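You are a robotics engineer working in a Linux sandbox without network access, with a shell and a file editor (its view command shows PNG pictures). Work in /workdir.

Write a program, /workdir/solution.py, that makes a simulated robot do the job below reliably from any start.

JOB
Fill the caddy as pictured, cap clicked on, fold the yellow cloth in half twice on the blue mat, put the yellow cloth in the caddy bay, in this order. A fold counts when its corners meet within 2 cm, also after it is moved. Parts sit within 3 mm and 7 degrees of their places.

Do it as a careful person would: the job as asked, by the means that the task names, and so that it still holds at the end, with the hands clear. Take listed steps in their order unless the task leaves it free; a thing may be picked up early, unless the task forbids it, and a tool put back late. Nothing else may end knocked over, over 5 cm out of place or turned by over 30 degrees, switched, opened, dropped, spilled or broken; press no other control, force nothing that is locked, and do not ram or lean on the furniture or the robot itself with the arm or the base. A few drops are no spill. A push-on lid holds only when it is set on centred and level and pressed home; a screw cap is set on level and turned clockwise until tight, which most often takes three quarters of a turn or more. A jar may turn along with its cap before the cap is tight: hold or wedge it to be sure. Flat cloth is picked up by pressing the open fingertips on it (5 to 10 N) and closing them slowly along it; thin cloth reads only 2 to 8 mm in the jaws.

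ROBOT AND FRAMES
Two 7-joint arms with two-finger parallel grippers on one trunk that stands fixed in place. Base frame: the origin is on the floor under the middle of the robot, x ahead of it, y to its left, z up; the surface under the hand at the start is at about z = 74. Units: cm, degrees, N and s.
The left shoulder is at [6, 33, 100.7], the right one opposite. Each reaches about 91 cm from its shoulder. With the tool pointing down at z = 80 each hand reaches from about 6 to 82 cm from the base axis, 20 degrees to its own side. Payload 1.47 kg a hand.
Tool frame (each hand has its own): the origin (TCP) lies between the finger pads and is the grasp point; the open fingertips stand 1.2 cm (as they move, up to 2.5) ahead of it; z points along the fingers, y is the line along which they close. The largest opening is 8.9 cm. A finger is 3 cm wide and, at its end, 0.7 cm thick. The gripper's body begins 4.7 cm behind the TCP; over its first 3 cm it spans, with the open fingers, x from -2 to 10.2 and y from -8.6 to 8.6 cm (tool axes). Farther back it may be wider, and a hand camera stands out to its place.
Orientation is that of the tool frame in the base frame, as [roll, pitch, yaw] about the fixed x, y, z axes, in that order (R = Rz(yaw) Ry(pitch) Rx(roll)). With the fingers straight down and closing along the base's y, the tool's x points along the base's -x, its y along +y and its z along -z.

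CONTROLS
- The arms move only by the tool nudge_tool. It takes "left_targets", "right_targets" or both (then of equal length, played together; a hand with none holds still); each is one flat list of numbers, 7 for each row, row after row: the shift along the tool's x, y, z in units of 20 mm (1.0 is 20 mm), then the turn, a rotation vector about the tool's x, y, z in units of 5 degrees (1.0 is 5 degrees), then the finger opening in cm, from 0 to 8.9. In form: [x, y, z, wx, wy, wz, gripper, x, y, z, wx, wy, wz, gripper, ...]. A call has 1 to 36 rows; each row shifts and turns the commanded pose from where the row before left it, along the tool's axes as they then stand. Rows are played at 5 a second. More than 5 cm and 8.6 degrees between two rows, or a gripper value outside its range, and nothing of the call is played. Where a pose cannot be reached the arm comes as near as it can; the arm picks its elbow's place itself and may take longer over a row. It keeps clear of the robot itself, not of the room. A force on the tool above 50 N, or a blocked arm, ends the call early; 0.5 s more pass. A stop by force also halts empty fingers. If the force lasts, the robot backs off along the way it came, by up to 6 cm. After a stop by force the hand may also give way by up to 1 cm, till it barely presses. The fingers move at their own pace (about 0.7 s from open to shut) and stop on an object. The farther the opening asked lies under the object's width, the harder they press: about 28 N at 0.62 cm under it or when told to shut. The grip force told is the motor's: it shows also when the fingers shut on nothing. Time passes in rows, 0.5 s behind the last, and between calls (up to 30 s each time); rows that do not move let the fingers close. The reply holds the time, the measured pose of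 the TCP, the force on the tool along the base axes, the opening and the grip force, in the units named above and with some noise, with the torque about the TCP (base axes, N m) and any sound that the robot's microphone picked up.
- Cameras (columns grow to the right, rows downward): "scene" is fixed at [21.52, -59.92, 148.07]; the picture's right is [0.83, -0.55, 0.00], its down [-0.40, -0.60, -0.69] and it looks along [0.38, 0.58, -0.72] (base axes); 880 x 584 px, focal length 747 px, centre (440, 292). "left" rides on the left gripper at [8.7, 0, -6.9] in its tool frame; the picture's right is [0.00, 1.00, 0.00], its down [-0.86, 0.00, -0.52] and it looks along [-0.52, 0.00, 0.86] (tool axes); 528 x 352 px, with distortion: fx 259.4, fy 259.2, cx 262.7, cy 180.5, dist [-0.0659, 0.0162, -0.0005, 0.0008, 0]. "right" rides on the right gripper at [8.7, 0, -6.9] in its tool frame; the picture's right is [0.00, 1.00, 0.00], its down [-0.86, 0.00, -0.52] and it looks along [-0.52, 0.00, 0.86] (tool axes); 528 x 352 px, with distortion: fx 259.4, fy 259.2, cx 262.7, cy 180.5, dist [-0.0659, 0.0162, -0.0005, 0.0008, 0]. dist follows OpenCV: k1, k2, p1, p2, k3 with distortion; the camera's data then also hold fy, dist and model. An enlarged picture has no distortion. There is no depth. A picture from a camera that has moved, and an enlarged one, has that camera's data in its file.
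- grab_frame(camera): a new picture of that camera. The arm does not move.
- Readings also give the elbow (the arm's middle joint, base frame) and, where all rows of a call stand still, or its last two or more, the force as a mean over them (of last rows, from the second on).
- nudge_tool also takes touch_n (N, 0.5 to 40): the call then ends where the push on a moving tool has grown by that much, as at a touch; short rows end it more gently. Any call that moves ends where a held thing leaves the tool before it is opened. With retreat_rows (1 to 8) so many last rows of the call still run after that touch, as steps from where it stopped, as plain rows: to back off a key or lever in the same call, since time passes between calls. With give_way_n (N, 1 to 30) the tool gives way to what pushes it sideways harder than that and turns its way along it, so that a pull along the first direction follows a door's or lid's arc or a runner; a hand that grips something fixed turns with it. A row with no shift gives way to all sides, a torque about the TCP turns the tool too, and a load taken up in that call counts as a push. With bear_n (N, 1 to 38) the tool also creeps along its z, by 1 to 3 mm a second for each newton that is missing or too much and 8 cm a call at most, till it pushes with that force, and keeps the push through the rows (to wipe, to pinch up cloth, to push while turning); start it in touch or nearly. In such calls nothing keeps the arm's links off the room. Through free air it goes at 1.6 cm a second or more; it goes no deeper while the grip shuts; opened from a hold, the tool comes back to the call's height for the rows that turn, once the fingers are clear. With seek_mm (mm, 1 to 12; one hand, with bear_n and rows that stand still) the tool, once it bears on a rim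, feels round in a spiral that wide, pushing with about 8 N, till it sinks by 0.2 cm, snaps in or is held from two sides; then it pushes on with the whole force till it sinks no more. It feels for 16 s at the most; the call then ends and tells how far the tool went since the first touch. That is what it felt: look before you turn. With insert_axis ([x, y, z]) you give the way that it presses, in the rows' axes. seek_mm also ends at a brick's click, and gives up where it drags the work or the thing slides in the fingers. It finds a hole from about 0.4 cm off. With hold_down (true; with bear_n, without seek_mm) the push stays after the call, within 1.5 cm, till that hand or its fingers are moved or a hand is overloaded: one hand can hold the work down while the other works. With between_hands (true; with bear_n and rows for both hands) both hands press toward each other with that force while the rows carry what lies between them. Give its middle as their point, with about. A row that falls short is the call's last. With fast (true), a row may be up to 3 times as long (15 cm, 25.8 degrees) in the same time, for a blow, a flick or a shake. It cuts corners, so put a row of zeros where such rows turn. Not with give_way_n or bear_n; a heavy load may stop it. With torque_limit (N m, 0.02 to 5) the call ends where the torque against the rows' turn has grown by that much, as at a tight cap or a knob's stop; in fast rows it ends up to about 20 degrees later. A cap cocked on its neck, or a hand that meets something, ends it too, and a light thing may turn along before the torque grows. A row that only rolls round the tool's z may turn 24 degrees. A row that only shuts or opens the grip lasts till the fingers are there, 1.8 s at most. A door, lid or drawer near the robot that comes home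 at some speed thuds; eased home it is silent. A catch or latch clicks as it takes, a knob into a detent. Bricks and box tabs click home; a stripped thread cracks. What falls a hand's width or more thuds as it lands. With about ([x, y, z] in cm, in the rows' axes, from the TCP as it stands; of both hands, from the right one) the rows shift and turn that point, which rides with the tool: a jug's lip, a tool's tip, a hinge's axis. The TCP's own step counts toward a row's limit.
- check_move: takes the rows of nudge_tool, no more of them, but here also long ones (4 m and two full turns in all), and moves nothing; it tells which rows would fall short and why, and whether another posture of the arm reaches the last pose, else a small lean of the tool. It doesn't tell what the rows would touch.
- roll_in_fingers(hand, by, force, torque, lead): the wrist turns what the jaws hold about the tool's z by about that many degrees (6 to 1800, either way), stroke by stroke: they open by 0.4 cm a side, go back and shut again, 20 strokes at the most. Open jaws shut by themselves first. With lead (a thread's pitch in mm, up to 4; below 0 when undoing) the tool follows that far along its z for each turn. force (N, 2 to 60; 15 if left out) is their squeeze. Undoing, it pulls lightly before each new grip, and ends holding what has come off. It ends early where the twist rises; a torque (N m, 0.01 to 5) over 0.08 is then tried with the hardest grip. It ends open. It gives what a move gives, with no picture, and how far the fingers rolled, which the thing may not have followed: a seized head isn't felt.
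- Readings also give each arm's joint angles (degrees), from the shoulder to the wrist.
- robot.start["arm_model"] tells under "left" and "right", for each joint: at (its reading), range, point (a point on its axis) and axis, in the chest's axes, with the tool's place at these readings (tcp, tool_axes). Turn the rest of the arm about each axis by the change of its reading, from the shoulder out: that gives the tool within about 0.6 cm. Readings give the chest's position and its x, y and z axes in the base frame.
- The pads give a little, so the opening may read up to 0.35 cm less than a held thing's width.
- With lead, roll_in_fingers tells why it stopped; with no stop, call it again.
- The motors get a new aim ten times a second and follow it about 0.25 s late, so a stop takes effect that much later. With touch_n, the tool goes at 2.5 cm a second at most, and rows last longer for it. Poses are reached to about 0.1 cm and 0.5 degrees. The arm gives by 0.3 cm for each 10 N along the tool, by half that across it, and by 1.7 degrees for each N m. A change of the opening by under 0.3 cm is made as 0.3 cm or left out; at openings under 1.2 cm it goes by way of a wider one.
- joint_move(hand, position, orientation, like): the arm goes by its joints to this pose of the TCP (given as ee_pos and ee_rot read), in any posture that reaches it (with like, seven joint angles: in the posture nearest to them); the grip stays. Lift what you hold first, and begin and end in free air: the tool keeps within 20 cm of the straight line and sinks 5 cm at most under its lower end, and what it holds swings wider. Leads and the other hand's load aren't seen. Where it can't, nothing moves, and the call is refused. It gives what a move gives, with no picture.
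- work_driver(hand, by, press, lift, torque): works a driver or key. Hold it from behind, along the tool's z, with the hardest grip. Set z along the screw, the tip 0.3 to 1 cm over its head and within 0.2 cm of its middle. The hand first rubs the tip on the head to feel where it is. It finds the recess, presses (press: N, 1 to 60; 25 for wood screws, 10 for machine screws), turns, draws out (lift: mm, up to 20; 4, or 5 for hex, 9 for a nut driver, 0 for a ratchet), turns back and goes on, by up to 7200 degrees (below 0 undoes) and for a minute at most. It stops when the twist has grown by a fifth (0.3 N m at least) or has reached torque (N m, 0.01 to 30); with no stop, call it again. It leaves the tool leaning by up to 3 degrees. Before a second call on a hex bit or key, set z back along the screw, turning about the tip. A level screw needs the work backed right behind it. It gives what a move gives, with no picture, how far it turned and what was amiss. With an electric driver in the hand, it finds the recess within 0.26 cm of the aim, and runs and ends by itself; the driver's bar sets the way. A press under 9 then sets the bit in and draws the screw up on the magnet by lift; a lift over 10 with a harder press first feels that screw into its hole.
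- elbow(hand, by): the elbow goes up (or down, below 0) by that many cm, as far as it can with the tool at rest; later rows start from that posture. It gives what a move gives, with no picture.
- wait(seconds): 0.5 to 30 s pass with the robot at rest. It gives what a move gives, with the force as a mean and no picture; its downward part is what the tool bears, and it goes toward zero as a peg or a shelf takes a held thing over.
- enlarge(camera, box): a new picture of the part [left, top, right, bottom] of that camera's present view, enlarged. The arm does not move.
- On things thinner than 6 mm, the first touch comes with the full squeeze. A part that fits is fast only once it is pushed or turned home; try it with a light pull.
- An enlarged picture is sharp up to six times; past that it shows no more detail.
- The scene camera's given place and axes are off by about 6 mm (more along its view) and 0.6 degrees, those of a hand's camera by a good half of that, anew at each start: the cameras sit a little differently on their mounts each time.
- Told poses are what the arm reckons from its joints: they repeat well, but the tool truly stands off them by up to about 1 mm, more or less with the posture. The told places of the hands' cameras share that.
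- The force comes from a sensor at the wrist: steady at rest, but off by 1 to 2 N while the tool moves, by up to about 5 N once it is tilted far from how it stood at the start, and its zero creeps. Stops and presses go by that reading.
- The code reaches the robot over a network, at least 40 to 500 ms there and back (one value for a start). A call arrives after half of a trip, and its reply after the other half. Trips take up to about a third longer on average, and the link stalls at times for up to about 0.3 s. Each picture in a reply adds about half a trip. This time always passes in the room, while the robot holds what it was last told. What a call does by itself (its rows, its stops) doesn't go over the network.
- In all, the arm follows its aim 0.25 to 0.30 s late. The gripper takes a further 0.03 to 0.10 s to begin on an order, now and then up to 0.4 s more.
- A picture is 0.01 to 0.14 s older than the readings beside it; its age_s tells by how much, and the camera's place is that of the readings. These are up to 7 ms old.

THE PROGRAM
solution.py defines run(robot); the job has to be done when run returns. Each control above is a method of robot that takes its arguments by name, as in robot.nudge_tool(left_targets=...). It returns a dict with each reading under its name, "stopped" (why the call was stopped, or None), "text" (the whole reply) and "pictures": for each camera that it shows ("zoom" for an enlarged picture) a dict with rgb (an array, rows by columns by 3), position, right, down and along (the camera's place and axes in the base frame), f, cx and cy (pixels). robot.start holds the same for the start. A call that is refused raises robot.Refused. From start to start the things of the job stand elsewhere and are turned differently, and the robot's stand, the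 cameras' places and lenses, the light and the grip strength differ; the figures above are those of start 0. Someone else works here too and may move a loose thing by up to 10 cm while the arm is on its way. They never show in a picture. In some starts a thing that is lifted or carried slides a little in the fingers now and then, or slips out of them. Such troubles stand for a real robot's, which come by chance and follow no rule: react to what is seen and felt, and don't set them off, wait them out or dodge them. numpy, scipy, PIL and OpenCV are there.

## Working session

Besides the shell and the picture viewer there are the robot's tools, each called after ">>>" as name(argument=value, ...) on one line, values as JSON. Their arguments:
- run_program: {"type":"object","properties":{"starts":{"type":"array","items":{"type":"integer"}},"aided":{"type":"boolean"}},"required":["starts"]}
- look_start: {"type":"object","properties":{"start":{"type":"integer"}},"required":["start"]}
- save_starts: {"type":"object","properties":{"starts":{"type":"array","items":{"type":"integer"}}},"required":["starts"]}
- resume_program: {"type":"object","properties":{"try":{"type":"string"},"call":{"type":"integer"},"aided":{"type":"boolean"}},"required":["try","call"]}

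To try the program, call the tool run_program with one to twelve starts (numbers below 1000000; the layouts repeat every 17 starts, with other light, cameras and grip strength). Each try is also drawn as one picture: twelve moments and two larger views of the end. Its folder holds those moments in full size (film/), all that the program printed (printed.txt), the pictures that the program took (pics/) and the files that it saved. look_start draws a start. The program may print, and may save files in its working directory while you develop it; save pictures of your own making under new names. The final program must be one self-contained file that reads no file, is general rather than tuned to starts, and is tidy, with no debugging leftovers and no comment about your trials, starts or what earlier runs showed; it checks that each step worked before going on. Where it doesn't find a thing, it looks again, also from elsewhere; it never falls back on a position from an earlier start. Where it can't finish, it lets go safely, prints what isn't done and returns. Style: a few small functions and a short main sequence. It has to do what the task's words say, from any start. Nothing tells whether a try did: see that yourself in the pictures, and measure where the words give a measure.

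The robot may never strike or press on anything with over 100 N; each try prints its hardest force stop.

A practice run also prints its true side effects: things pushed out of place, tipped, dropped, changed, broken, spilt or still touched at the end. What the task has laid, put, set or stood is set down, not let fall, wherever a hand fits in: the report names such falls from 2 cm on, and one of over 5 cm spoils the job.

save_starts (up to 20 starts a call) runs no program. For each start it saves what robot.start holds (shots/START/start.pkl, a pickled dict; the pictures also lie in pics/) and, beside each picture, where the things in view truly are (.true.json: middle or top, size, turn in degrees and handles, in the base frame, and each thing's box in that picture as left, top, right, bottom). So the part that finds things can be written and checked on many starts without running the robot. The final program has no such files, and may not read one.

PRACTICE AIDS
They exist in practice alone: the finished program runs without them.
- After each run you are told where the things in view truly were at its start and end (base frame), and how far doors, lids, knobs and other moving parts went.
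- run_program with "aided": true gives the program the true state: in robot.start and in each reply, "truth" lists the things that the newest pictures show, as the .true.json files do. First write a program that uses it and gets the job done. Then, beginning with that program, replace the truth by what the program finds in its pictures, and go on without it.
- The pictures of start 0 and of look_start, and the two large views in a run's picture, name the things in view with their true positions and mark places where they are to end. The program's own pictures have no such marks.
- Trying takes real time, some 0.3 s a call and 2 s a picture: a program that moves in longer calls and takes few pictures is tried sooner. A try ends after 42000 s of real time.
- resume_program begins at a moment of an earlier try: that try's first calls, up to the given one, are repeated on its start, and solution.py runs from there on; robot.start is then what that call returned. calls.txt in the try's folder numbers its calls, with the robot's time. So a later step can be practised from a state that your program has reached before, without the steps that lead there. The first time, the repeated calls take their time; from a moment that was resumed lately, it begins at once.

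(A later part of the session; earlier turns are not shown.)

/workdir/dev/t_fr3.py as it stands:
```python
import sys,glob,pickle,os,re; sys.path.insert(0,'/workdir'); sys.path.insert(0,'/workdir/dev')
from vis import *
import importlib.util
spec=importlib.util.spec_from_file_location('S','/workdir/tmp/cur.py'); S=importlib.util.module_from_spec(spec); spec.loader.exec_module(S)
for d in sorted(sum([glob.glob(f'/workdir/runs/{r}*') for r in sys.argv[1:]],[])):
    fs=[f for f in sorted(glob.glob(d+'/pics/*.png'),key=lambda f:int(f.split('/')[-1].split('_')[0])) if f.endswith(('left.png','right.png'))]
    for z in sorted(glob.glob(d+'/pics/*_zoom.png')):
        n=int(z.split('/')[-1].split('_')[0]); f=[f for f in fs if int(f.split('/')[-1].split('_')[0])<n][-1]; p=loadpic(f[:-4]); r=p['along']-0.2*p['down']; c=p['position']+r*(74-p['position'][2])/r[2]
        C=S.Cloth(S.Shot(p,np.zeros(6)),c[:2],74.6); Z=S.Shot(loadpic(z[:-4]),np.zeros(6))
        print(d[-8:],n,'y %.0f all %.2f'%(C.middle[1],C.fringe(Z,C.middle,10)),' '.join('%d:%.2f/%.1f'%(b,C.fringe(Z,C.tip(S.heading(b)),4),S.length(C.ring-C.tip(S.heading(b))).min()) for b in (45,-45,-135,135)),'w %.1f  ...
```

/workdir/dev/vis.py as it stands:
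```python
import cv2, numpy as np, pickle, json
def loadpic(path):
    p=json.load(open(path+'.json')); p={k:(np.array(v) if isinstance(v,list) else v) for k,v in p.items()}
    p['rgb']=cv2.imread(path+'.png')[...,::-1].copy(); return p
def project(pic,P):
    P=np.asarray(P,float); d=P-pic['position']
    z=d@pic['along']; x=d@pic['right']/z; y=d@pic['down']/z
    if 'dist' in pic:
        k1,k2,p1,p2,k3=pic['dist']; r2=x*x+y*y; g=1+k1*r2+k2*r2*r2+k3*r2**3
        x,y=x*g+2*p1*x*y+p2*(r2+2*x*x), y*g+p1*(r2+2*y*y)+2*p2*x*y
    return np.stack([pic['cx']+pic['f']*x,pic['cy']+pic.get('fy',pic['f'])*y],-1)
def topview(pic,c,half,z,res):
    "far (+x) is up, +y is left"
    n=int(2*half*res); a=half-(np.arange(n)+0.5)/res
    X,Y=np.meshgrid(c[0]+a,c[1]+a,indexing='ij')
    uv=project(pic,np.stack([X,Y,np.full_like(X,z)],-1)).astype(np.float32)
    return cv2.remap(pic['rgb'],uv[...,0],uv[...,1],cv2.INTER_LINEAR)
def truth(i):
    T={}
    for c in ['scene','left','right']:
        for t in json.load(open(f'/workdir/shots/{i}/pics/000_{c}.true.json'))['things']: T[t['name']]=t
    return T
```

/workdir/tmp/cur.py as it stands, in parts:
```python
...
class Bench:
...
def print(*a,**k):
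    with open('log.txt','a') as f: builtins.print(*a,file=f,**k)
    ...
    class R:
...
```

```bash
cd /workdir && cp solution.py tmp/cur.py && python3 dev/t_fr3.py 056
```

```text
start101 229 y 15 all 0.54 45:0.20/0.2 -45:0.54/0.6 -135:0.09/0.5 135:0.15/0.2 w 15.2 d 15.1 f 0.97
start101 269 y -10 all 0.47 45:0.13/0.3 -45:-0.04/0.7 -135:0.47/0.3 135:0.19/0.3 w 15.3 d 15.6 f 0.95
start102 365 y 18 all 1.45 45:1.07/0.5 -45:1.44/0.7 -135:0.07/0.1 135:0.13/0.1 w 15.0 d 15.3 f 0.96
start102 667 y 18 all 6.30 45:3.57/0.1 -45:1.58/1.0 -135:0.74/0.4 135:0.20/0.4 w 15.1 d 15.0 f 0.96
start102 830 y 18 all 0.64 45:0.56/0.2 -45:0.65/0.5 -135:0.35/0.4 135:0.16/0.1 w 15.1 d 15.2 f 0.97
start102 869 y -12 all 0.48 45:0.15/0.4 -45:0.38/0.1 -135:0.47/0.7 135:0.36/0.5 w 15.2 d 15.5 f 0.95
start103 253 y 14 all 0.70 45:0.39/0.1 -45:0.61/0.4 -135:0.14/0.4 135:0.20/0.2 w 14.8 d 14.9 f 0.97
start103 294 y -9 all 0.72 45:0.13/0.3 -45:-0.01/0.5 -135:0.64/0.5 135:0.31/0.1 w 14.9 d 15.5 f 0.96
start104 263 y 10 all 0.70 45:0.33/0.0 -45:0.70/0.6 -135:0.06/0.1 135:0.15/0.1 w 14.5 d 14.5 f 0.97
start104 303 y -24 all 0.45 45:0.17/0.4 -45:0.02/0.3 -135:0.45/0.1 135:0.40/0.8 w 14.9 d 14.6 f 0.94
start105 225 y 11 all 0.59 45:0.44/0.1 -45:0.49/0.6 -135:0.26/0.4 135:0.16/0.3 w 14.9 d 14.8 f 0.97
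start105 269 y -19 all 0.71 45:-0.02/0.3 -45:0.50/0.9 -135:0.46/0.5 135:0.26/0.3 w 14.9 d 15.5 f 0.95
start106 221 y 10 all 0.79 45:0.56/0.1 -45:0.66/0.6 -135:0.09/0.4 135:0.22/0.1 w 14.9 d 14.8 f 0.97
start106 262 y -28 all 1.13 45:0.18/0.3 -45:-0.10/0.2 -135:1.16/1.2 135:1.07/0.3 w 15.6 d 15.0 f 0.95
start107 221 y 11 all 0.85 45:0.64/0.0 -45:0.83/0.4 -135:0.04/0.2 135:0.15/0.1 w 14.7 d 14.5 f 0.97
start107 263 y -13 all 0.88 45:0.07/0.3 -45:0.05/0.9 -135:0.71/0.0 135:0.32/0.3 w 14.7 d 15.3 f 0.95
start109 296 y 10 all 0.65 45:0.42/0.2 -45:0.57/0.7 -135:0.04/0.3 135:0.16/0.1 w 14.7 d 14.8 f 0.97
start109 336 y -23 all 0.74 45:0.22/0.6 -45:-0.08/0.4 -135:0.74/0.4 135:0.29/0.3 w 15.1 d 15.1 f 0.93
start110 279 y 10 all 0.78 45:0.60/0.2 -45:0.72/0.5 -135:0.07/0.3 135:0.27/0.1 w 14.6 d 14.8 f 0.95
start110 319 y -15 all 0.88 45:0.16/0.9 -45:0.77/0.8 -135:0.89/0.1 135:0.15/0.1 w 14.5 d 15.2 f 0.88
start110 746 y 10 all 0.92 45:0.46/0.2 -45:0.91/1.0 -135:0.10/0.2 135:0.22/0.2 w 14.8 d 14.7 f 0.96
start110 784 y -14 all 0.87 45:0.16/0.3 -45:0.36/0.1 -135:0.85/1.1 135:0.33/0.5 w 15.0 d 15.6 f 0.94
start111 233 y 17 all 0.73 45:0.36/0.1 -45:0.72/0.4 -135:-0.01/0.3 135:0.18/0.1 w 15.0 d 14.8 f 0.98
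start111 275 y -6 all 1.13 45:-0.08/0.2 -45:0.01/0.9 -135:-0.06/0.4 135:0.07/0.4 w 15.3 d 15.6 f 0.93
start112 284 y 10 all 0.45 45:0.43/0.1 -45:0.46/0.1 -135:0.07/0.3 135:0.13/0.3 w 14.6 d 14.5 f 0.98
start112 324 y -14 all 0.59 45:-0.02/0.2 -45:0.55/1.1 -135:0.53/0.3 135:0.23/0.4 w 14.8 d 15.1 f 0.94
```

>>> run_program(starts=[113,114,115,116,117,118,119,120,121,122,123,124])

```text
start 113: the program ran to its end; ended at 784 s after 347 calls; force stops 0; side effects: none; picture: runs/061_start113/film.png
truly, at the start (base frame, cm): white caddy middle [74.7, -28.3, 75.3], turned -90.0 degrees; screen spray middle [62.8, -43.4, 79.3], turned -25.0 degrees; dust brush middle [56.2, -32.0, 78.4], turned -90.0 degrees; swab tube middle [53.4, -27.6, 78.0], turned 25.0 degrees; cleaning putty pot middle [55.0, -21.2, 76.1], turned -150.0 degrees; spray cap middle [55.0, -37.2, 75.4], turned -67.0 degrees; yellow cloth middle [73.0, 25.7, 75.7], its own corners [[73.8, 33.2, 74.1], [68.7, 26.3, 74.1], [68.9, 14.8, 74.2], [82.0, 29.2, 74.1]], 26% lying open; blue mat top [70.2, 3.5, 74.1], turned -90.0 degrees; caddy bay top [71.2, -28.3, 74.4], turned -90.0 degrees; black charging lead middle [62.6, -62.5, 74.2]; purple charging lead middle [62.6, -73.5, 74.2]; white charging lead middle [62.6, -51.5, 74.2]; marker pen middle [34.0, 53.6, 86.9], turned 5.0 degrees
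truly, at the end (base frame, cm): white caddy middle [74.8, -28.2, 75.3], turned -90.0 degrees; screen spray middle [84.4, -21.1, 79.7], turned -45.0 degrees; dust brush middle [84.3, -25.7, 78.8], turned -70.0 degrees; swab tube middle [84.3, -29.6, 78.4], turned 84.0 degrees; cleaning putty pot middle [84.4, -34.8, 76.5], turned -40.0 degrees; spray cap middle [84.4, -21.1, 84.0], turned -68.0 degrees; yellow cloth middle [71.1, -28.2, 74.8], its own corners [[63.7, -34.7, 74.6], [63.6, -34.3, 74.5], [63.9, -34.5, 75.2], [63.6, -34.8, 75.1]], 26% lying open; blue mat top [70.2, 3.5, 74.1], turned -90.0 degrees; caddy bay top [71.3, -28.2, 74.4], turned -90.0 degrees; desk fan vanes middle [31.3, 70.0, 112.5], turned to 0.0 degrees (shut 0.0, open 180.0); desk fan middle [32.1, 74.1, 105.9], turned -10.0 degrees
truly, parts that move: desk fan speed dial turns from 0 (shut) to 120 (open) degrees: 0 at the start, 0 to 0 on the way, 0 at the end; desk fan vanes turns from 0 (shut) to 180 (open) degrees: 0 at the start, 0 to 0 on the way, 0 at the end

start 114: the program ran to its end; ended at 1193 s after 523 calls; force stops 0; side effects: none; picture: runs/061_start114/film.png
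truly, at the start (base frame, cm): white caddy middle [63.4, -15.2, 75.4], turned -14.0 degrees; screen spray middle [48.7, -37.6, 79.3], turned -39.0 degrees; dust brush middle [46.2, -32.0, 78.4], turned -116.0 degrees; swab tube middle [56.0, -39.3, 78.0], turned 64.0 degrees; cleaning putty pot middle [46.5, -14.3, 76.1], turned 7.0 degrees; spray cap middle [41.6, -35.9, 75.4], turned 101.0 degrees; yellow cloth middle [66.9, 32.5, 75.8], its own corners [[68.9, 39.8, 74.8], [63.6, 32.9, 74.1], [62.6, 21.4, 74.2], [76.7, 35.1, 74.1]], 24% lying open; blue mat top [60.2, 8.5, 74.1], turned -90.0 degrees; caddy bay top [62.5, -18.6, 74.5], turned -14.0 degrees
truly, at the end (base frame, cm): white caddy middle [63.4, -15.3, 75.4], turned -13.0 degrees; screen spray middle [58.6, -4.3, 79.8], turned -49.0 degrees; dust brush middle [63.1, -5.3, 79.0], turned 154.0 degrees; swab tube middle [66.8, -6.3, 78.6], turned 94.0 degrees; cleaning putty pot middle [71.9, -7.5, 76.6], turned -3.0 degrees; spray cap middle [58.6, -4.3, 84.2], turned 93.0 degrees; yellow cloth middle [62.3, -18.1, 75.0], its own corners [[54.2, -22.9, 75.6], [54.0, -23.4, 75.6], [53.8, -23.0, 74.8], [53.8, -23.0, 74.6]], 26% lying open; blue mat top [60.2, 8.5, 74.1], turned -90.0 degrees; caddy bay top [62.5, -18.7, 74.5], turned -13.0 degrees; marker pen middle [24.0, 58.6, 86.9], turned 5.0 degrees; desk fan speed dial middle [20.8, 72.2, 90.7], turned to 0.0 degrees (shut 0.0, open 120.0); desk fan middle [22.1, 79.1, 105.9], turned -10.0 degrees; white charging lead middle [52.6, -46.5, 74.2]; wide white plug middle [64.0, -43.8, 74.4], turned -90.0 degrees; slim white plug middle [64.0, -49.2, 74.4], turned -90.0 degrees
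truly, parts that move: desk fan speed dial turns from 0 (shut) to 120 (open) degrees: 0 at the start, 0 to 0 on the way, 0 at the end

start 115: the program ran to its end; ended at 663 s after 298 calls; force stops 0; side effects: none; picture: runs/061_start115/film.png
truly, at the start (base frame, cm): white caddy middle [65.5, -16.8, 75.4], turned -175.0 degrees; screen spray middle [47.9, -36.8, 79.3], turned -136.0 degrees; dust brush middle [54.2, -34.5, 78.4], turned -116.0 degrees; swab tube middle [50.0, -19.3, 78.0], turned 7.0 degrees; cleaning putty pot middle [43.5, -14.7, 76.1], turned 47.0 degrees; spray cap middle [68.0, -37.7, 75.4], turned -49.0 degrees; yellow cloth middle [55.9, 35.5, 75.9], its own corners [[59.7, 40.3, 74.2], [51.3, 35.4, 74.2], [48.6, 26.2, 74.5], [67.0, 35.5, 74.1]], 26% lying open; blue mat top [60.2, 8.5, 74.1], turned -90.0 degrees; caddy bay top [65.2, -13.3, 74.5], turned -175.0 degrees; white charging lead middle [52.6, -46.5, 74.2]; wide white plug middle [64.0, -43.8, 74.4], turned -90.0 degrees
truly, at the end (base frame, cm): white caddy middle [65.6, -16.9, 75.4], turned -175.0 degrees; screen spray middle [73.6, -25.9, 79.7], turned -135.0 degrees; dust brush middle [69.1, -26.2, 78.8], turned 111.0 degrees; swab tube middle [65.2, -26.7, 78.4], turned -22.0 degrees; cleaning putty pot middle [60.0, -27.1, 76.5], turned 0.0 degrees; spray cap middle [73.6, -25.9, 84.1], turned 55.0 degrees; yellow cloth middle [65.4, -13.3, 74.9], its own corners [[58.7, -19.9, 75.2], [58.7, -20.4, 75.0], [58.3, -20.1, 74.7], [58.2, -20.2, 74.6]], 26% lying open; blue mat top [60.2, 8.5, 74.1], turned -90.0 degrees; caddy bay top [65.3, -13.4, 74.5], turned -175.0 degrees; desk fan middle [22.1, 79.1, 105.9], turned -10.0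 degrees; white charging lead middle [52.6, -46.5, 74.2]; wide white plug middle [64.0, -43.8, 74.4], turned -90.0 degrees; slim white plug middle [64.0, -49.2, 74.4], turned -90.0 degrees

start 116: the program ran to its end; ended at 558 s after 242 calls; force stops 0; side effects: none; picture: runs/061_start116/film.png
truly, at the start (base frame, cm): white caddy middle [74.7, -18.3, 75.3], turned -90.0 degrees; screen spray middle [72.1, -32.1, 79.3], turned -104.0 degrees; dust brush middle [54.4, -22.4, 78.4], turned -67.0 degrees; swab tube middle [55.6, -17.7, 78.0], turned -111.0 degrees; cleaning putty pot middle [55.2, -10.3, 76.1], turned -42.0 degrees; spray cap middle [57.3, -30.6, 75.4], turned -116.0 degrees; yellow cloth middle [66.6, 41.5, 75.8], its own corners [[69.8, 47.5, 74.5], [62.2, 43.2, 74.1], [60.1, 30.7, 76.1], [78.1, 41.8, 74.2]], 27% lying open; blue mat top [70.2, 13.5, 74.1], turned -90.0 degrees; caddy bay top [71.2, -18.3, 74.4], turned -90.0 degrees; purple charging lead middle [62.6, -63.5, 74.2]; black charging lead middle [62.6, -52.5, 74.2]; slim purple plug middle [74.0, -66.2, 74.4], turned -90.0 degrees; wide purple plug middle [74.0, -60.8, 74.4], turned -90.0 degrees; white charging lead middle [62.6, -41.5, 74.2]; slim black plug middle [74.0, -55.2, 74.4], turned -90.0 degrees; wide black plug middle [74.0, -49.8, 74.4], turned -90.0 degrees
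truly, at the end (base frame, cm): white caddy middle [74.8, -18.2, 75.3], turned -90.0 degrees; screen spray middle [84.4, -11.0, 79.7], turned -134.0 degrees; dust brush middle [84.4, -15.5, 78.8], turned -57.0 degrees; swab tube middle [84.4, -19.5, 78.4], turned 9.0 degrees; cleaning putty pot middle [84.5, -24.7, 76.5], turned 9.0 degrees; spray cap middle [84.4, -11.0, 84.0], turned -116.0 degrees; yellow cloth middle [69.3, -18.3, 74.8], its own corners [[61.9, -24.8, 74.6], [62.4, -25.0, 74.9], [62.9, -24.3, 75.8], [61.9, -24.6, 74.5]], 27% lying open; blue mat top [70.2, 13.5, 74.1], turned -90.0 degrees; caddy bay top [71.3, -18.2, 74.4], turned -90.0 degrees; marker pen middle [34.0, 63.6, 86.9], turned 5.0 degrees; ink pad middle [15.0, 68.6, 86.8], turned 0.0 degrees; desk fan speed dial middle [30.8, 77.2, 90.7], turned to 0.0 degrees (shut 0.0, open 120.0); desk fan vanes middle [31.3, 80.0, 112.5], turned to 0.0 degrees (shut 0.0, open 180.0); desk fan middle [32.1, 84.1, 105.9], turned -10.0 degrees; white charging lead middle [62.6, -41.5, 74.2]
truly, parts that move: desk fan speed dial turns from 0 (shut) to 120 (open) degrees: 0 at the start, 0 to 0 on the way, 0 at the end; desk fan vanes turns from 0 (shut) to 180 (open) degrees: 0 at the start, 0 to 0 on the way, 0 at the end

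start 117: the program ran to its end; ended at 511 s after 233 calls; force stops 0; side effects: none; picture: runs/061_start117/film.png
truly, at the start (base frame, cm): white caddy middle [65.8, -14.7, 75.4], turned 13.0 degrees; screen spray middle [43.6, -28.9, 79.3], turned -91.0 degrees; dust brush middle [50.4, -21.9, 78.4], turned -83.0 degrees; swab tube middle [45.2, -23.3, 78.0], turned -54.0 degrees; cleaning putty pot middle [49.2, -14.3, 76.1], turned -86.0 degrees; spray cap middle [56.1, -32.8, 75.4], turned -178.0 degrees; yellow cloth middle [56.0, 41.0, 75.6], its own corners [[58.7, 47.7, 74.1], [52.3, 41.8, 74.1], [51.3, 30.1, 74.2], [66.3, 43.1, 74.1]], 25% lying open; blue mat top [60.2, 13.5, 74.1], turned -90.0 degrees; caddy bay top [66.6, -18.1, 74.5], turned 13.0 degrees; white charging lead middle [52.6, -41.5, 74.2]; wide white plug middle [64.0, -38.8, 74.4], turned -90.0 degrees; slim white plug middle [64.0, -44.2, 74.4], turned -90.0 degrees
truly, at the end (base frame, cm): white caddy middle [65.9, -14.6, 75.4], turned 12.0 degrees; screen spray middle [57.0, -6.8, 79.8], turned -101.0 degrees; dust brush middle [61.4, -5.9, 79.0], turned -113.0 degrees; swab tube middle [65.1, -5.0, 78.6], turned -74.0 degrees; cleaning putty pot middle [70.4, -3.8, 76.7], turned -97.0 degrees; yellow cloth middle [65.2, -18.4, 75.0], its own corners [[60.8, -26.0, 74.6], [61.0, -26.7, 74.8], [60.6, -26.4, 75.0], [61.3, -26.0, 74.5]], 26% lying open; blue mat top [60.2, 13.5, 74.1], turned -90.0 degrees; caddy bay top [66.7, -18.0, 74.5], turned 12.0 degrees; marker pen middle [24.0, 63.6, 86.9], turned 5.0 degrees; white charging lead middle [52.6, -41.5, 74.2]; desk fan speed dial middle [20.8, 77.2, 90.7], turned to 0.0 degrees (shut 0.0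, open 120.0); desk fan vanes middle [21.3, 80.0, 112.5], turned to 0.0 degrees (shut 0.0, open 180.0); wide white plug middle [64.0, -38.8, 74.4], turned -90.0 degrees; ink pad middle [5.0, 68.6, 86.8], turned 0.0 degrees; desk fan middle [22.1, 84.1, 105.9], turned -10.0 degrees; slim white plug middle [64.0, -44.2, 74.4], turned -90.0 degrees
truly, parts that move: desk fan speed dial turns from 0 (shut) to 120 (open) degrees: 0 at the start, 0 to 0 on the way, 0 at the end; desk fan vanes turns from 0 (shut) to 180 (open) degrees: 0 at the start, 0 to 0 on the way, 0 at the end

start 118: the program ran to its end; ended at 508 s after 240 calls; force stops 0; side effects: none; picture: runs/061_start118/film.png
truly, at the start (base frame, cm): white caddy middle [67.2, -6.1, 75.4], turned -1.0 degrees; screen spray middle [49.5, -29.3, 79.3], turned -112.0 degrees; dust brush middle [43.5, -14.9, 78.4], turned -113.0 degrees; swab tube middle [49.6, -15.7, 78.0], turned 63.0 degrees; cleaning putty pot middle [47.7, -4.4, 76.1], turned -67.0 degrees; spray cap middle [64.8, -27.1, 75.4], turned 135.0 degrees; yellow cloth middle [61.5, 50.0, 75.7], its own corners [[63.6, 56.7, 74.1], [58.1, 50.5, 74.1], [56.8, 38.8, 74.3], [72.3, 53.2, 74.1]], 26% lying open; blue mat top [60.2, 18.5, 74.1], turned -90.0 degrees; caddy bay top [67.1, -9.6, 74.5], turned -1.0 degrees; white charging lead middle [52.6, -36.5, 74.2]; wide white plug middle [64.0, -33.8, 74.4], turned -90.0 degrees; slim white plug middle [64.0, -39.2, 74.4], turned -90.0 degrees
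truly, at the end (base frame, cm): white caddy middle [67.3, -6.0, 75.4], turned -1.0 degrees; screen spray middle [60.4, 3.8, 79.9], turned -122.0 degrees; dust brush middle [64.9, 3.7, 79.0], turned -172.0 degrees; swab tube middle [68.8, 3.6, 78.6], turned 72.0 degrees; cleaning putty pot middle [74.0, 3.4, 76.7], turned -47.0 degrees; spray cap middle [60.4, 3.7, 84.2], turned 155.0 degrees; yellow cloth middle [65.6, -9.3, 74.9], its own corners [[57.7, -15.3, 74.7], [58.3, -15.6, 74.9], [58.4, -15.2, 75.4], [57.7, -15.4, 74.5]], 27% lying open; blue mat top [60.2, 18.5, 74.1], turned -90.0 degrees; caddy bay top [67.2, -9.5, 74.5], turned -1.0 degrees; marker pen middle [24.0, 68.6, 86.9], turned 5.0 degrees; white charging lead middle [52.6, -36.5, 74.2]; wide white plug middle [64.0, -33.8, 74.4], turned -90.0 degrees; black charging lead middle [52.6, -47.5, 74.2]; slim white plug middle [64.0, -39.2, 74.4], turned -90.0 degrees

start 119: the program ran to its end; ended at 901 s after 403 calls; force stops 0; side effects: none; picture: runs/061_start119/film.png
truly, at the start (base frame, cm): white caddy middle [55.7, -9.9, 75.4], turned 7.0 degrees; screen spray middle [49.9, -32.0, 79.3], turned -61.0 degrees; dust brush middle [41.4, -20.9, 78.4], turned -99.0 degrees; swab tube middle [66.6, -30.2, 78.0], turned 61.0 degrees; cleaning putty pot middle [38.6, -13.2, 76.1], turned -60.0 degrees; spray cap middle [43.7, -30.2, 75.4], turned -171.0 degrees; yellow cloth middle [59.8, 38.2, 75.8], its own corners [[63.3, 43.2, 74.1], [55.2, 40.1, 74.1], [53.0, 28.9, 74.2], [70.9, 39.2, 74.1]], 27% lying open; blue mat top [55.2, 13.5, 74.1], turned -90.0 degrees; caddy bay top [56.1, -13.3, 74.5], turned 7.0 degrees
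truly, at the end (base frame, cm): white caddy middle [55.7, -9.9, 75.4], turned 7.0 degrees; screen spray middle [47.4, -1.3, 79.8], turned -58.0 degrees; dust brush middle [51.8, -0.7, 79.0], turned -139.0 degrees; swab tube middle [55.7, -0.2, 78.6], turned 91.0 degrees; cleaning putty pot middle [61.0, 0.4, 76.6], turned -61.0 degrees; spray cap middle [47.4, -1.3, 84.2], turned -155.0 degrees; yellow cloth middle [55.9, -12.8, 75.0], its own corners [[50.0, -20.8, 75.1], [50.2, -20.8, 75.3], [50.0, -19.7, 75.8], [49.8, -20.8, 74.6]], 26% lying open; blue mat top [55.2, 13.5, 74.1], turned -90.0 degrees; caddy bay top [56.2, -13.4, 74.5], turned 7.0 degrees; white charging lead middle [47.6, -41.5, 74.2]; wide white plug middle [59.0, -38.8, 74.4], turned -90.0 degrees; slim white plug middle [59.0, -44.2, 74.4], turned -90.0 degrees; black charging lead middle [47.6, -52.5, 74.2]; desk fan middle [17.1, 84.1, 105.9], turned -10.0 degrees; wide black plug middle [59.0, -49.8, 74.4], turned -90.0 degrees; blue cased phone middle [73.2, -40.1, 78.9], turned -90.0 degrees

start 120: the program ran to its end; ended at 716 s after 334 calls; force stops 0; side effects: none; picture: runs/061_start120/film.png
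truly, at the start (base frame, cm): white caddy middle [51.6, -12.5, 75.4], turned 175.0 degrees; screen spray middle [48.1, -30.9, 79.3], turned -137.0 degrees; dust brush middle [34.2, -30.2, 78.4], turned -90.0 degrees; swab tube middle [36.2, -22.2, 78.0], turned -93.0 degrees; cleaning putty pot middle [36.7, -15.0, 76.1], turned -91.0 degrees; spray cap middle [58.2, -30.9, 75.4], turned 18.0 degrees; yellow cloth middle [50.4, 28.5, 75.8], its own corners [[53.9, 35.2, 74.5], [46.8, 30.5, 74.1], [43.9, 16.6, 74.2], [61.3, 29.5, 74.2]], 27% lying open; blue mat top [50.2, 8.5, 74.1], turned -90.0 degrees; caddy bay top [51.8, -9.0, 74.6], turned 175.0 degrees; caddy leaflet middle [79.6, 6.6, 87.3], turned -88.0 degrees
truly, at the end (base frame, cm): white caddy middle [51.7, -12.5, 75.4], turned 176.0 degrees; screen spray middle [58.0, -22.7, 79.7], turned -157.0 degrees; dust brush middle [53.5, -22.3, 78.8], turned -129.0 degrees; swab tube middle [49.6, -21.9, 78.4], turned -103.0 degrees; cleaning putty pot middle [44.3, -21.6, 76.5], turned -76.0 degrees; spray cap middle [58.0, -22.7, 84.1], turned 100.0 degrees; yellow cloth middle [51.9, -8.6, 75.0], its own corners [[44.3, -14.5, 74.8], [44.3, -15.1, 75.0], [44.9, -14.2, 76.1], [44.1, -14.5, 74.6]], 26% lying open; blue mat top [50.2, 8.5, 74.1], turned -90.0 degrees; caddy bay top [51.9, -9.0, 74.6], turned 176.0 degrees; marker pen middle [14.0, 58.6, 86.9], turned 5.0 degrees; white charging lead middle [42.6, -46.5, 74.2]; wide white plug middle [54.0, -43.8, 74.4], turned -90.0 degrees; desk fan speed dial middle [10.8, 72.2, 90.7], turned to 0.0 degrees (shut 0.0, open 120.0); desk fan middle [12.1, 79.1, 105.9], turned -10.0 degrees; slim white plug middle [54.0, -49.2, 74.4], turned -90.0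 degrees; blue cased phone middle [68.2, -45.1, 78.9], turned -90.0 degrees
truly, parts that move: desk fan speed dial turns from 0 (shut) to 120 (open) degrees: 0 at the start, 0 to 0 on the way, 0 at the end

start 121: the program ran to its end; ended at 534 s after 234 calls; force stops 0; side effects: none; picture: runs/061_start121/film.png
truly, at the start (base frame, cm): white caddy middle [71.5, -26.7, 75.3], turned 90.0 degrees; screen spray middle [50.6, -35.0, 79.3], turned 127.0 degrees; dust brush middle [51.7, -14.4, 78.4], turned -119.0 degrees; swab tube middle [51.9, -19.1, 78.0], turned 110.0 degrees; cleaning putty pot middle [46.2, -15.1, 76.1], turned -90.0 degrees; spray cap middle [52.1, -25.4, 75.4], turned -150.0 degrees; yellow cloth middle [62.4, 31.7, 75.7], its own corners [[65.4, 38.8, 74.5], [58.8, 32.9, 74.1], [58.2, 20.0, 74.2], [72.8, 32.6, 74.1]], 25% lying open; blue mat top [60.2, 8.5, 74.1], turned -90.0 degrees; caddy bay top [75.0, -26.7, 74.4], turned 90.0 degrees; white charging lead middle [52.6, -46.5, 74.2]
truly, at the end (base frame, cm): white caddy middle [71.4, -26.8, 75.3], turned 90.0 degrees; screen spray middle [61.8, -33.9, 79.7], turned 166.0 degrees; dust brush middle [61.7, -29.4, 78.8], turned -79.0 degrees; swab tube middle [61.7, -25.5, 78.4], turned 90.0 degrees; cleaning putty pot middle [61.8, -20.3, 76.5], turned -60.0 degrees; spray cap middle [61.8, -33.9, 84.0], turned -166.0 degrees; yellow cloth middle [75.0, -26.6, 74.9], its own corners [[68.2, -20.1, 74.6], [68.0, -20.3, 74.8], [68.5, -20.1, 75.5], [68.1, -20.8, 74.5]], 27% lying open; blue mat top [60.2, 8.5, 74.1], turned -90.0 degrees; caddy bay top [74.9, -26.8, 74.4], turned 90.0 degrees; marker pen middle [24.0, 58.6, 86.9], turned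 5.0 degrees; desk fan speed dial middle [20.8, 72.2, 90.7], turned to 0.0 degrees (shut 0.0, open 120.0); desk fan middle [22.1, 79.1, 105.9], turned -10.0 degrees; ink pad middle [5.0, 63.6, 86.8], turned 0.0 degrees; white charging lead middle [52.6, -46.5, 74.2]; wide white plug middle [64.0, -43.8, 74.4], turned -90.0 degrees
truly, parts that move: desk fan speed dial turns from 0 (shut) to 120 (open) degrees: 0 at the start, 0 to 0 on the way, 0 at the end

start 122: the program ran to its end; ended at 822 s after 384 calls; force stops 0; side effects: none; picture: runs/061_start122/film.png
truly, at the start (base frame, cm): white caddy middle [47.9, -19.4, 75.3], turned -88.0 degrees; screen spray middle [35.5, -35.0, 79.3], turned -30.0 degrees; dust brush middle [31.2, -22.0, 78.4], turned -90.0 degrees; swab tube middle [29.4, -14.8, 78.0], turned -55.0 degrees; cleaning putty pot middle [28.9, -27.8, 76.1], turned -117.0 degrees; spray cap middle [43.3, -35.9, 75.4], turned 68.0 degrees; yellow cloth middle [48.3, 37.9, 75.4], its own corners [[53.7, 42.8, 74.1], [44.8, 40.5, 74.1], [37.4, 30.2, 74.2], [58.9, 34.9, 74.1]], 29% lying open; blue mat top [45.2, 13.5, 74.1], turned -90.0 degrees; caddy bay top [44.4, -19.5, 74.4], turned -88.0 degrees; caddy leaflet middle [74.9, 12.5, 87.3], turned -91.0 degrees; wide white plug middle [49.0, -38.8, 74.4], turned -90.0 degrees; white charging lead middle [37.6, -41.5, 74.2]
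truly, at the end (base frame, cm): white caddy middle [48.0, -19.4, 75.3], turned -88.0 degrees; screen spray middle [57.3, -11.9, 79.7], turned 13.0 degrees; dust brush middle [57.4, -16.5, 78.8], turned -50.0 degrees; swab tube middle [57.6, -20.4, 78.4], turned -86.0 degrees; cleaning putty pot middle [57.9, -25.6, 76.5], turned -157.0 degrees; spray cap middle [57.3, -11.9, 84.0], turned 98.0 degrees; yellow cloth middle [42.9, -20.1, 74.8], its own corners [[35.6, -26.6, 74.6], [35.8, -26.6, 74.8], [36.0, -26.0, 75.6], [35.5, -26.4, 74.5]], 26% lying open; blue mat top [45.2, 13.5, 74.1], turned -90.0 degrees; caddy bay top [44.5, -19.5, 74.4], turned -88.0 degrees; wide white plug middle [49.0, -38.8, 74.4], turned -90.0 degrees; white charging lead middle [37.6, -41.5, 74.2]; marker pen middle [9.0, 63.6, 86.9], turned 5.0 degrees; slim white plug middle [49.0, -44.2, 74.4], turned -90.0 degrees; blue cased phone middle [63.2, -40.1, 78.9], turned -90.0 degrees; wide black plug middle [49.0, -49.8, 74.4], turned -90.0 degrees; black charging lead middle [37.6, -52.5, 74.2]

start 123: the program ran to its end; ended at 455 s after 225 calls; force stops 0; side effects: none; picture: runs/061_start123/film.png
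truly, at the start (base frame, cm): white caddy middle [64.4, -28.7, 75.3], turned 97.0 degrees; screen spray middle [45.0, -40.2, 79.3], turned -88.0 degrees; dust brush middle [42.9, -20.1, 78.4], turned -89.0 degrees; swab tube middle [44.6, -28.2, 78.0], turned 89.0 degrees; cleaning putty pot middle [62.3, -13.5, 76.2], turned 93.0 degrees; spray cap middle [45.1, -33.6, 75.4], turned -102.0 degrees; yellow cloth middle [60.0, 38.2, 75.6], its own corners [[63.1, 44.7, 74.1], [56.6, 39.7, 74.1], [56.0, 26.6, 74.2], [71.2, 41.2, 74.1]], 27% lying open; blue mat top [60.2, 8.5, 74.1], turned -90.0 degrees; caddy bay top [67.9, -28.3, 74.4], turned 97.0 degrees; black charging lead middle [52.6, -57.5, 74.2]; purple charging lead middle [52.6, -68.5, 74.2]; white charging lead middle [52.6, -46.5, 74.2]; slim black plug middle [64.0, -60.2, 74.4], turned -90.0 degrees; wide purple plug middle [64.0, -65.8, 74.4], turned -90.0 degrees; wide black plug middle [64.0, -54.8, 74.4], turned -90.0 degrees
truly, at the end (base frame, cm): white caddy middle [64.3, -28.6, 75.3], turned 97.0 degrees; screen spray middle [55.6, -36.8, 79.7], turned -28.0 degrees; dust brush middle [55.1, -32.3, 78.8], turned -49.0 degrees; swab tube middle [54.6, -28.5, 78.4], turned 91.0 degrees; cleaning putty pot middle [54.0, -23.2, 76.5], turned 83.0 degrees; spray cap middle [55.6, -36.8, 84.0], turned -122.0 degrees; yellow cloth middle [67.9, -26.2, 74.8], its own corners [[60.6, -19.6, 74.7], [60.7, -20.0, 75.1], [61.4, -19.7, 75.4], [60.7, -19.6, 74.5]], 26% lying open; blue mat top [60.2, 8.5, 74.1], turned -90.0 degrees; caddy bay top [67.8, -28.2, 74.4], turned 97.0 degrees; marker pen middle [24.0, 58.6, 86.9], turned 5.0 degrees; desk fan speed dial middle [20.8, 72.2, 90.7],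 turned to 0.0 degrees (shut 0.0, open 120.0); desk fan vanes middle [21.3, 75.0, 112.5], turned to 0.0 degrees (shut 0.0, open 180.0); desk fan middle [22.1, 79.1, 105.9], turned -10.0 degrees; ink pad middle [5.0, 63.6, 86.8], turned 0.0 degrees; white charging lead middle [52.6, -46.5, 74.2]; wide white plug middle [64.0, -43.8, 74.4], turned -90.0 degrees
truly, parts that move: desk fan speed dial turns from 0 (shut) to 120 (open) degrees: 0 at the start, 0 to 0 on the way, 0 at the end; desk fan vanes turns from 0 (shut) to 180 (open) degrees: 0 at the start, 0 to 0 on the way, 0 at the end

start 124: the program ran to its end; ended at 538 s after 247 calls; force stops 0; side effects: none; picture: runs/061_start124/film.png
truly, at the start (base frame, cm): white caddy middle [64.8, -13.2, 75.3], turned -93.0 degrees; screen spray middle [43.5, -29.3, 79.3], turned 145.0 degrees; dust brush middle [46.2, -22.3, 78.4], turned -58.0 degrees; swab tube middle [50.5, -27.7, 78.0], turned -115.0 degrees; cleaning putty pot middle [44.9, -10.1, 76.1], turned -86.0 degrees; spray cap middle [44.2, -16.3, 75.4], turned 38.0 degrees; yellow cloth middle [63.6, 51.4, 75.7], its own corners [[68.3, 56.6, 74.4], [60.3, 53.8, 74.1], [55.4, 42.1, 74.6], [74.6, 50.2, 74.1]], 27% lying open; blue mat top [60.2, 18.5, 74.1], turned -90.0 degrees; caddy bay top [61.3, -13.0, 74.4], turned -93.0 degrees; wide white plug middle [64.0, -33.8, 74.4], turned -90.0 degrees; white charging lead middle [52.6, -36.5, 74.2]; blue cased phone middle [78.2, -35.1, 78.9], turned -90.0 degrees; slim white plug middle [64.0, -39.2, 74.4], turned -90.0 degrees; wide black plug middle [64.0, -44.8, 74.4], turned -90.0 degrees; red cased phone middle [78.2, -45.5, 78.9], turned -90.0 degrees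; black charging lead middle [52.6, -47.5, 74.2]
truly, at the end (base frame, cm): white caddy middle [65.0, -13.1, 75.3], turned -93.0 degrees; screen spray middle [75.0, -6.5, 79.7], turned 174.0 degrees; cleaning putty pot middle [74.2, -20.2, 76.5], turned 174.0 degrees; spray cap middle [75.0, -6.5, 84.0], turned 37.0 degrees; yellow cloth middle [61.4, -12.7, 74.7], its own corners [[53.8, -18.4, 75.0], [53.8, -19.0, 74.8], [53.6, -18.8, 74.7], [53.5, -18.8, 74.5]], 26% lying open; blue mat top [60.2, 18.5, 74.1], turned -90.0 degrees; caddy bay top [61.5, -12.9, 74.4], turned -93.0 degrees; marker pen middle [24.0, 68.6, 86.9], turned 5.0 degrees; white charging lead middle [52.6, -36.5, 74.2]; black charging lead middle [52.6, -47.5, 74.2]; desk fan speed dial middle [20.8, 82.2, 90.7], turned to 0.0 degrees (shut 0.0, open 120.0); wide black plug middle [64.0, -44.8, 74.4], turned -90.0 degrees; ink pad middle [5.0, 73.6, 86.8], turned 0.0 degrees
truly, parts that move: desk fan speed dial turns from 0 (shut) to 120 (open) degrees: 0 at the start, 0 to 0 on the way, 0 at the end
```

```bash
cd /workdir && for k in $(seq 113 124); do echo "$k: $(cat runs/061_start$k/printed.txt | head -3) | heard: $(grep -oE 'thud|snap|click|crack' runs/061_start$k/calls.txt | sort | uniq -c | tr '\n' ' ')"; done
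python3 - <<'E'
import numpy as np, itertools
D={
113:((74.8,-28.2,-90),[(84.4,-21.1),(84.3,-25.7),(84.3,-29.6),(84.4,-34.8)],[[63.7,-34.7,74.6],[63.6,-34.3,74.5],[63.9,-34.5,75.2],[63.6,-34.8,75.1]]),
114:((63.4,-15.3,-13),[(58.6,-4.3),(63.1,-5.3),(66.8,-6.3),(71.9,-7.5)],[[54.2,-22.9,75.6],[54.0,-23.4,75.6],[53.8,-23.0,74.8],[53.8,-23.0,74.6]]),
115:((65.6,-16.9,-175),[(73.6,-25.9),(69.1,-26.2),(65.2,-26.7),(60.0,-27.1)],[[58.7,-19.9,75.2],[58.7,-20.4,75.0],[58.3,-20.1,74.7],[58.2,-20.2,74.6]]),
116:((74.8,-18.2,-90),[(84.4,-11.0),(84.4,-15.5),(84.4,-19.5),(84.5,-24.7)],[[61.9,-24.8,74.6],[62.4,-25.0,74.9],[62.9,-24.3,75.8],[61.9,-24.6,74.5]]),
117:((65.9,-14.6,12),[(57.0,-6.8),(61.4,-5.9),(65.1,-5.0),(70.4,-3.8)],[[60.8,-26.0,74.6],[61.0,-26.7,74.8],[60.6,-26.4,75.0],[61.3,-26.0,74.5]]),
118:((67.3,-6.0,-1),[(60.4,3.8),(64.9,3.7),(68.8,3.6),(74.0,3.4)],[[57.7,-15.3,74.7],[58.3,-15.6,74.9],[58.4,-15.2,75.4],[57.7,-15.4,74.5]]),
119:((55.7,-9.9,7),[(47.4,-1.3),(51.8,-0.7),(55.7,-0.2),(61.0,0.4)],[[50.0,-20.8,75.1],[50.2,-20.8,75.3],[50.0,-19.7,75.8],[49.8,-20.8,74.6]]),
120:((51.7,-12.5,176),[(58.0,-22.7),(53.5,-22.3),(49.6,-21.9),(44.3,-21.6)],[[44.3,-14.5,74.8],[44.3,-15.1,75.0],[44.9,-14.2,76.1],[44.1,-14.5,74.6]]),
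121:((71.4,-26.8,90),[(61.8,-33.9),(61.7,-29.4),(61.7,-25.5),(61.8,-20.3)],[[68.2,-20.1,74.6],[68.0,-20.3,74.8],[68.5,-20.1,75.5],[68.1,-20.8,74.5]]),
122:((48.0,-19.4,-88),[(57.3,-11.9),(57.4,-16.5),(57.6,-20.4),(57.9,-25.6)],[[35.6,-26.6,74.6],[35.8,-26.6,74.8],[36.0,-26.0,75.6],[35.5,-26.4,74.5]]),
123:((64.3,-28.6,97),[(55.6,-36.8),(55.1,-32.3),(54.6,-28.5),(54.0,-23.2)],[[60.6,-19.6,74.7],[60.7,-20.0,75.1],[61.4,-19.7,75.4],[60.7,-19.6,74.5]]),
124:((65.0,-13.1,-93),[(75.0,-6.5),None,None,(74.2,-20.2)],[[53.8,-18.4,75.0],[53.8,-19.0,74.8],[53.6,-18.8,74.7],[53.5,-18.8,74.5]])}
for k,(c,P,C) in D.items():
    a=np.radians(c[2]); R=np.array([[np.cos(a),-np.sin(a)],[np.sin(a),np.cos(a)]])
    e=[None if p is None else round(float(np.linalg.norm(np.array(c[:2])+R@(s,9.59)-p)),2) for p,s in zip(P,(-7.12,-2.615,1.28,6.59))]
    g=max(np.linalg.norm(np.subtract(p,q)) for p,q in itertools.combinations(C,2))
    print(k,'gap %.2f'%g,'seat errors',e)
E
```

```text
113:  | heard: 
114:  | heard: 
115:  | heard: 
116:  | heard: 
117:  | heard: 
118:  | heard: 
119:  | heard: 
120:  | heard: 
121:  | heard: 
122:  | heard: 
123:  | heard: 
124:  | heard: 
113 gap 0.79 seat errors [0.02, 0.15, 0.15, 0.01]
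114 gap 1.10 seat errors [0.06, 0.11, 0.06, 0.1]
115 gap 0.84 seat errors [0.1, 0.06, 0.14, 0.15]
116 gap 1.67 seat errors [0.08, 0.09, 0.02, 0.14]
117 gap 0.95 seat errors [0.12, 0.15, 0.07, 0.07]
118 gap 1.16 seat errors [0.1, 0.08, 0.06, 0.09]
119 gap 1.64 seat errors [0.08, 0.14, 0.1, 0.08]
120 gap 1.73 seat errors [0.19, 0.15, 0.17, 0.16]
121 gap 1.28 seat errors [0.02, 0.11, 0.11, 0.09]
122 gap 1.27 seat errors [0.06, 0.1, 0.06, 0.1]
123 gap 1.14 seat errors [0.06, 0.06, 0.03, 0.04]
124 gap 0.71 seat errors [0.05, None, None, 0.04]
```

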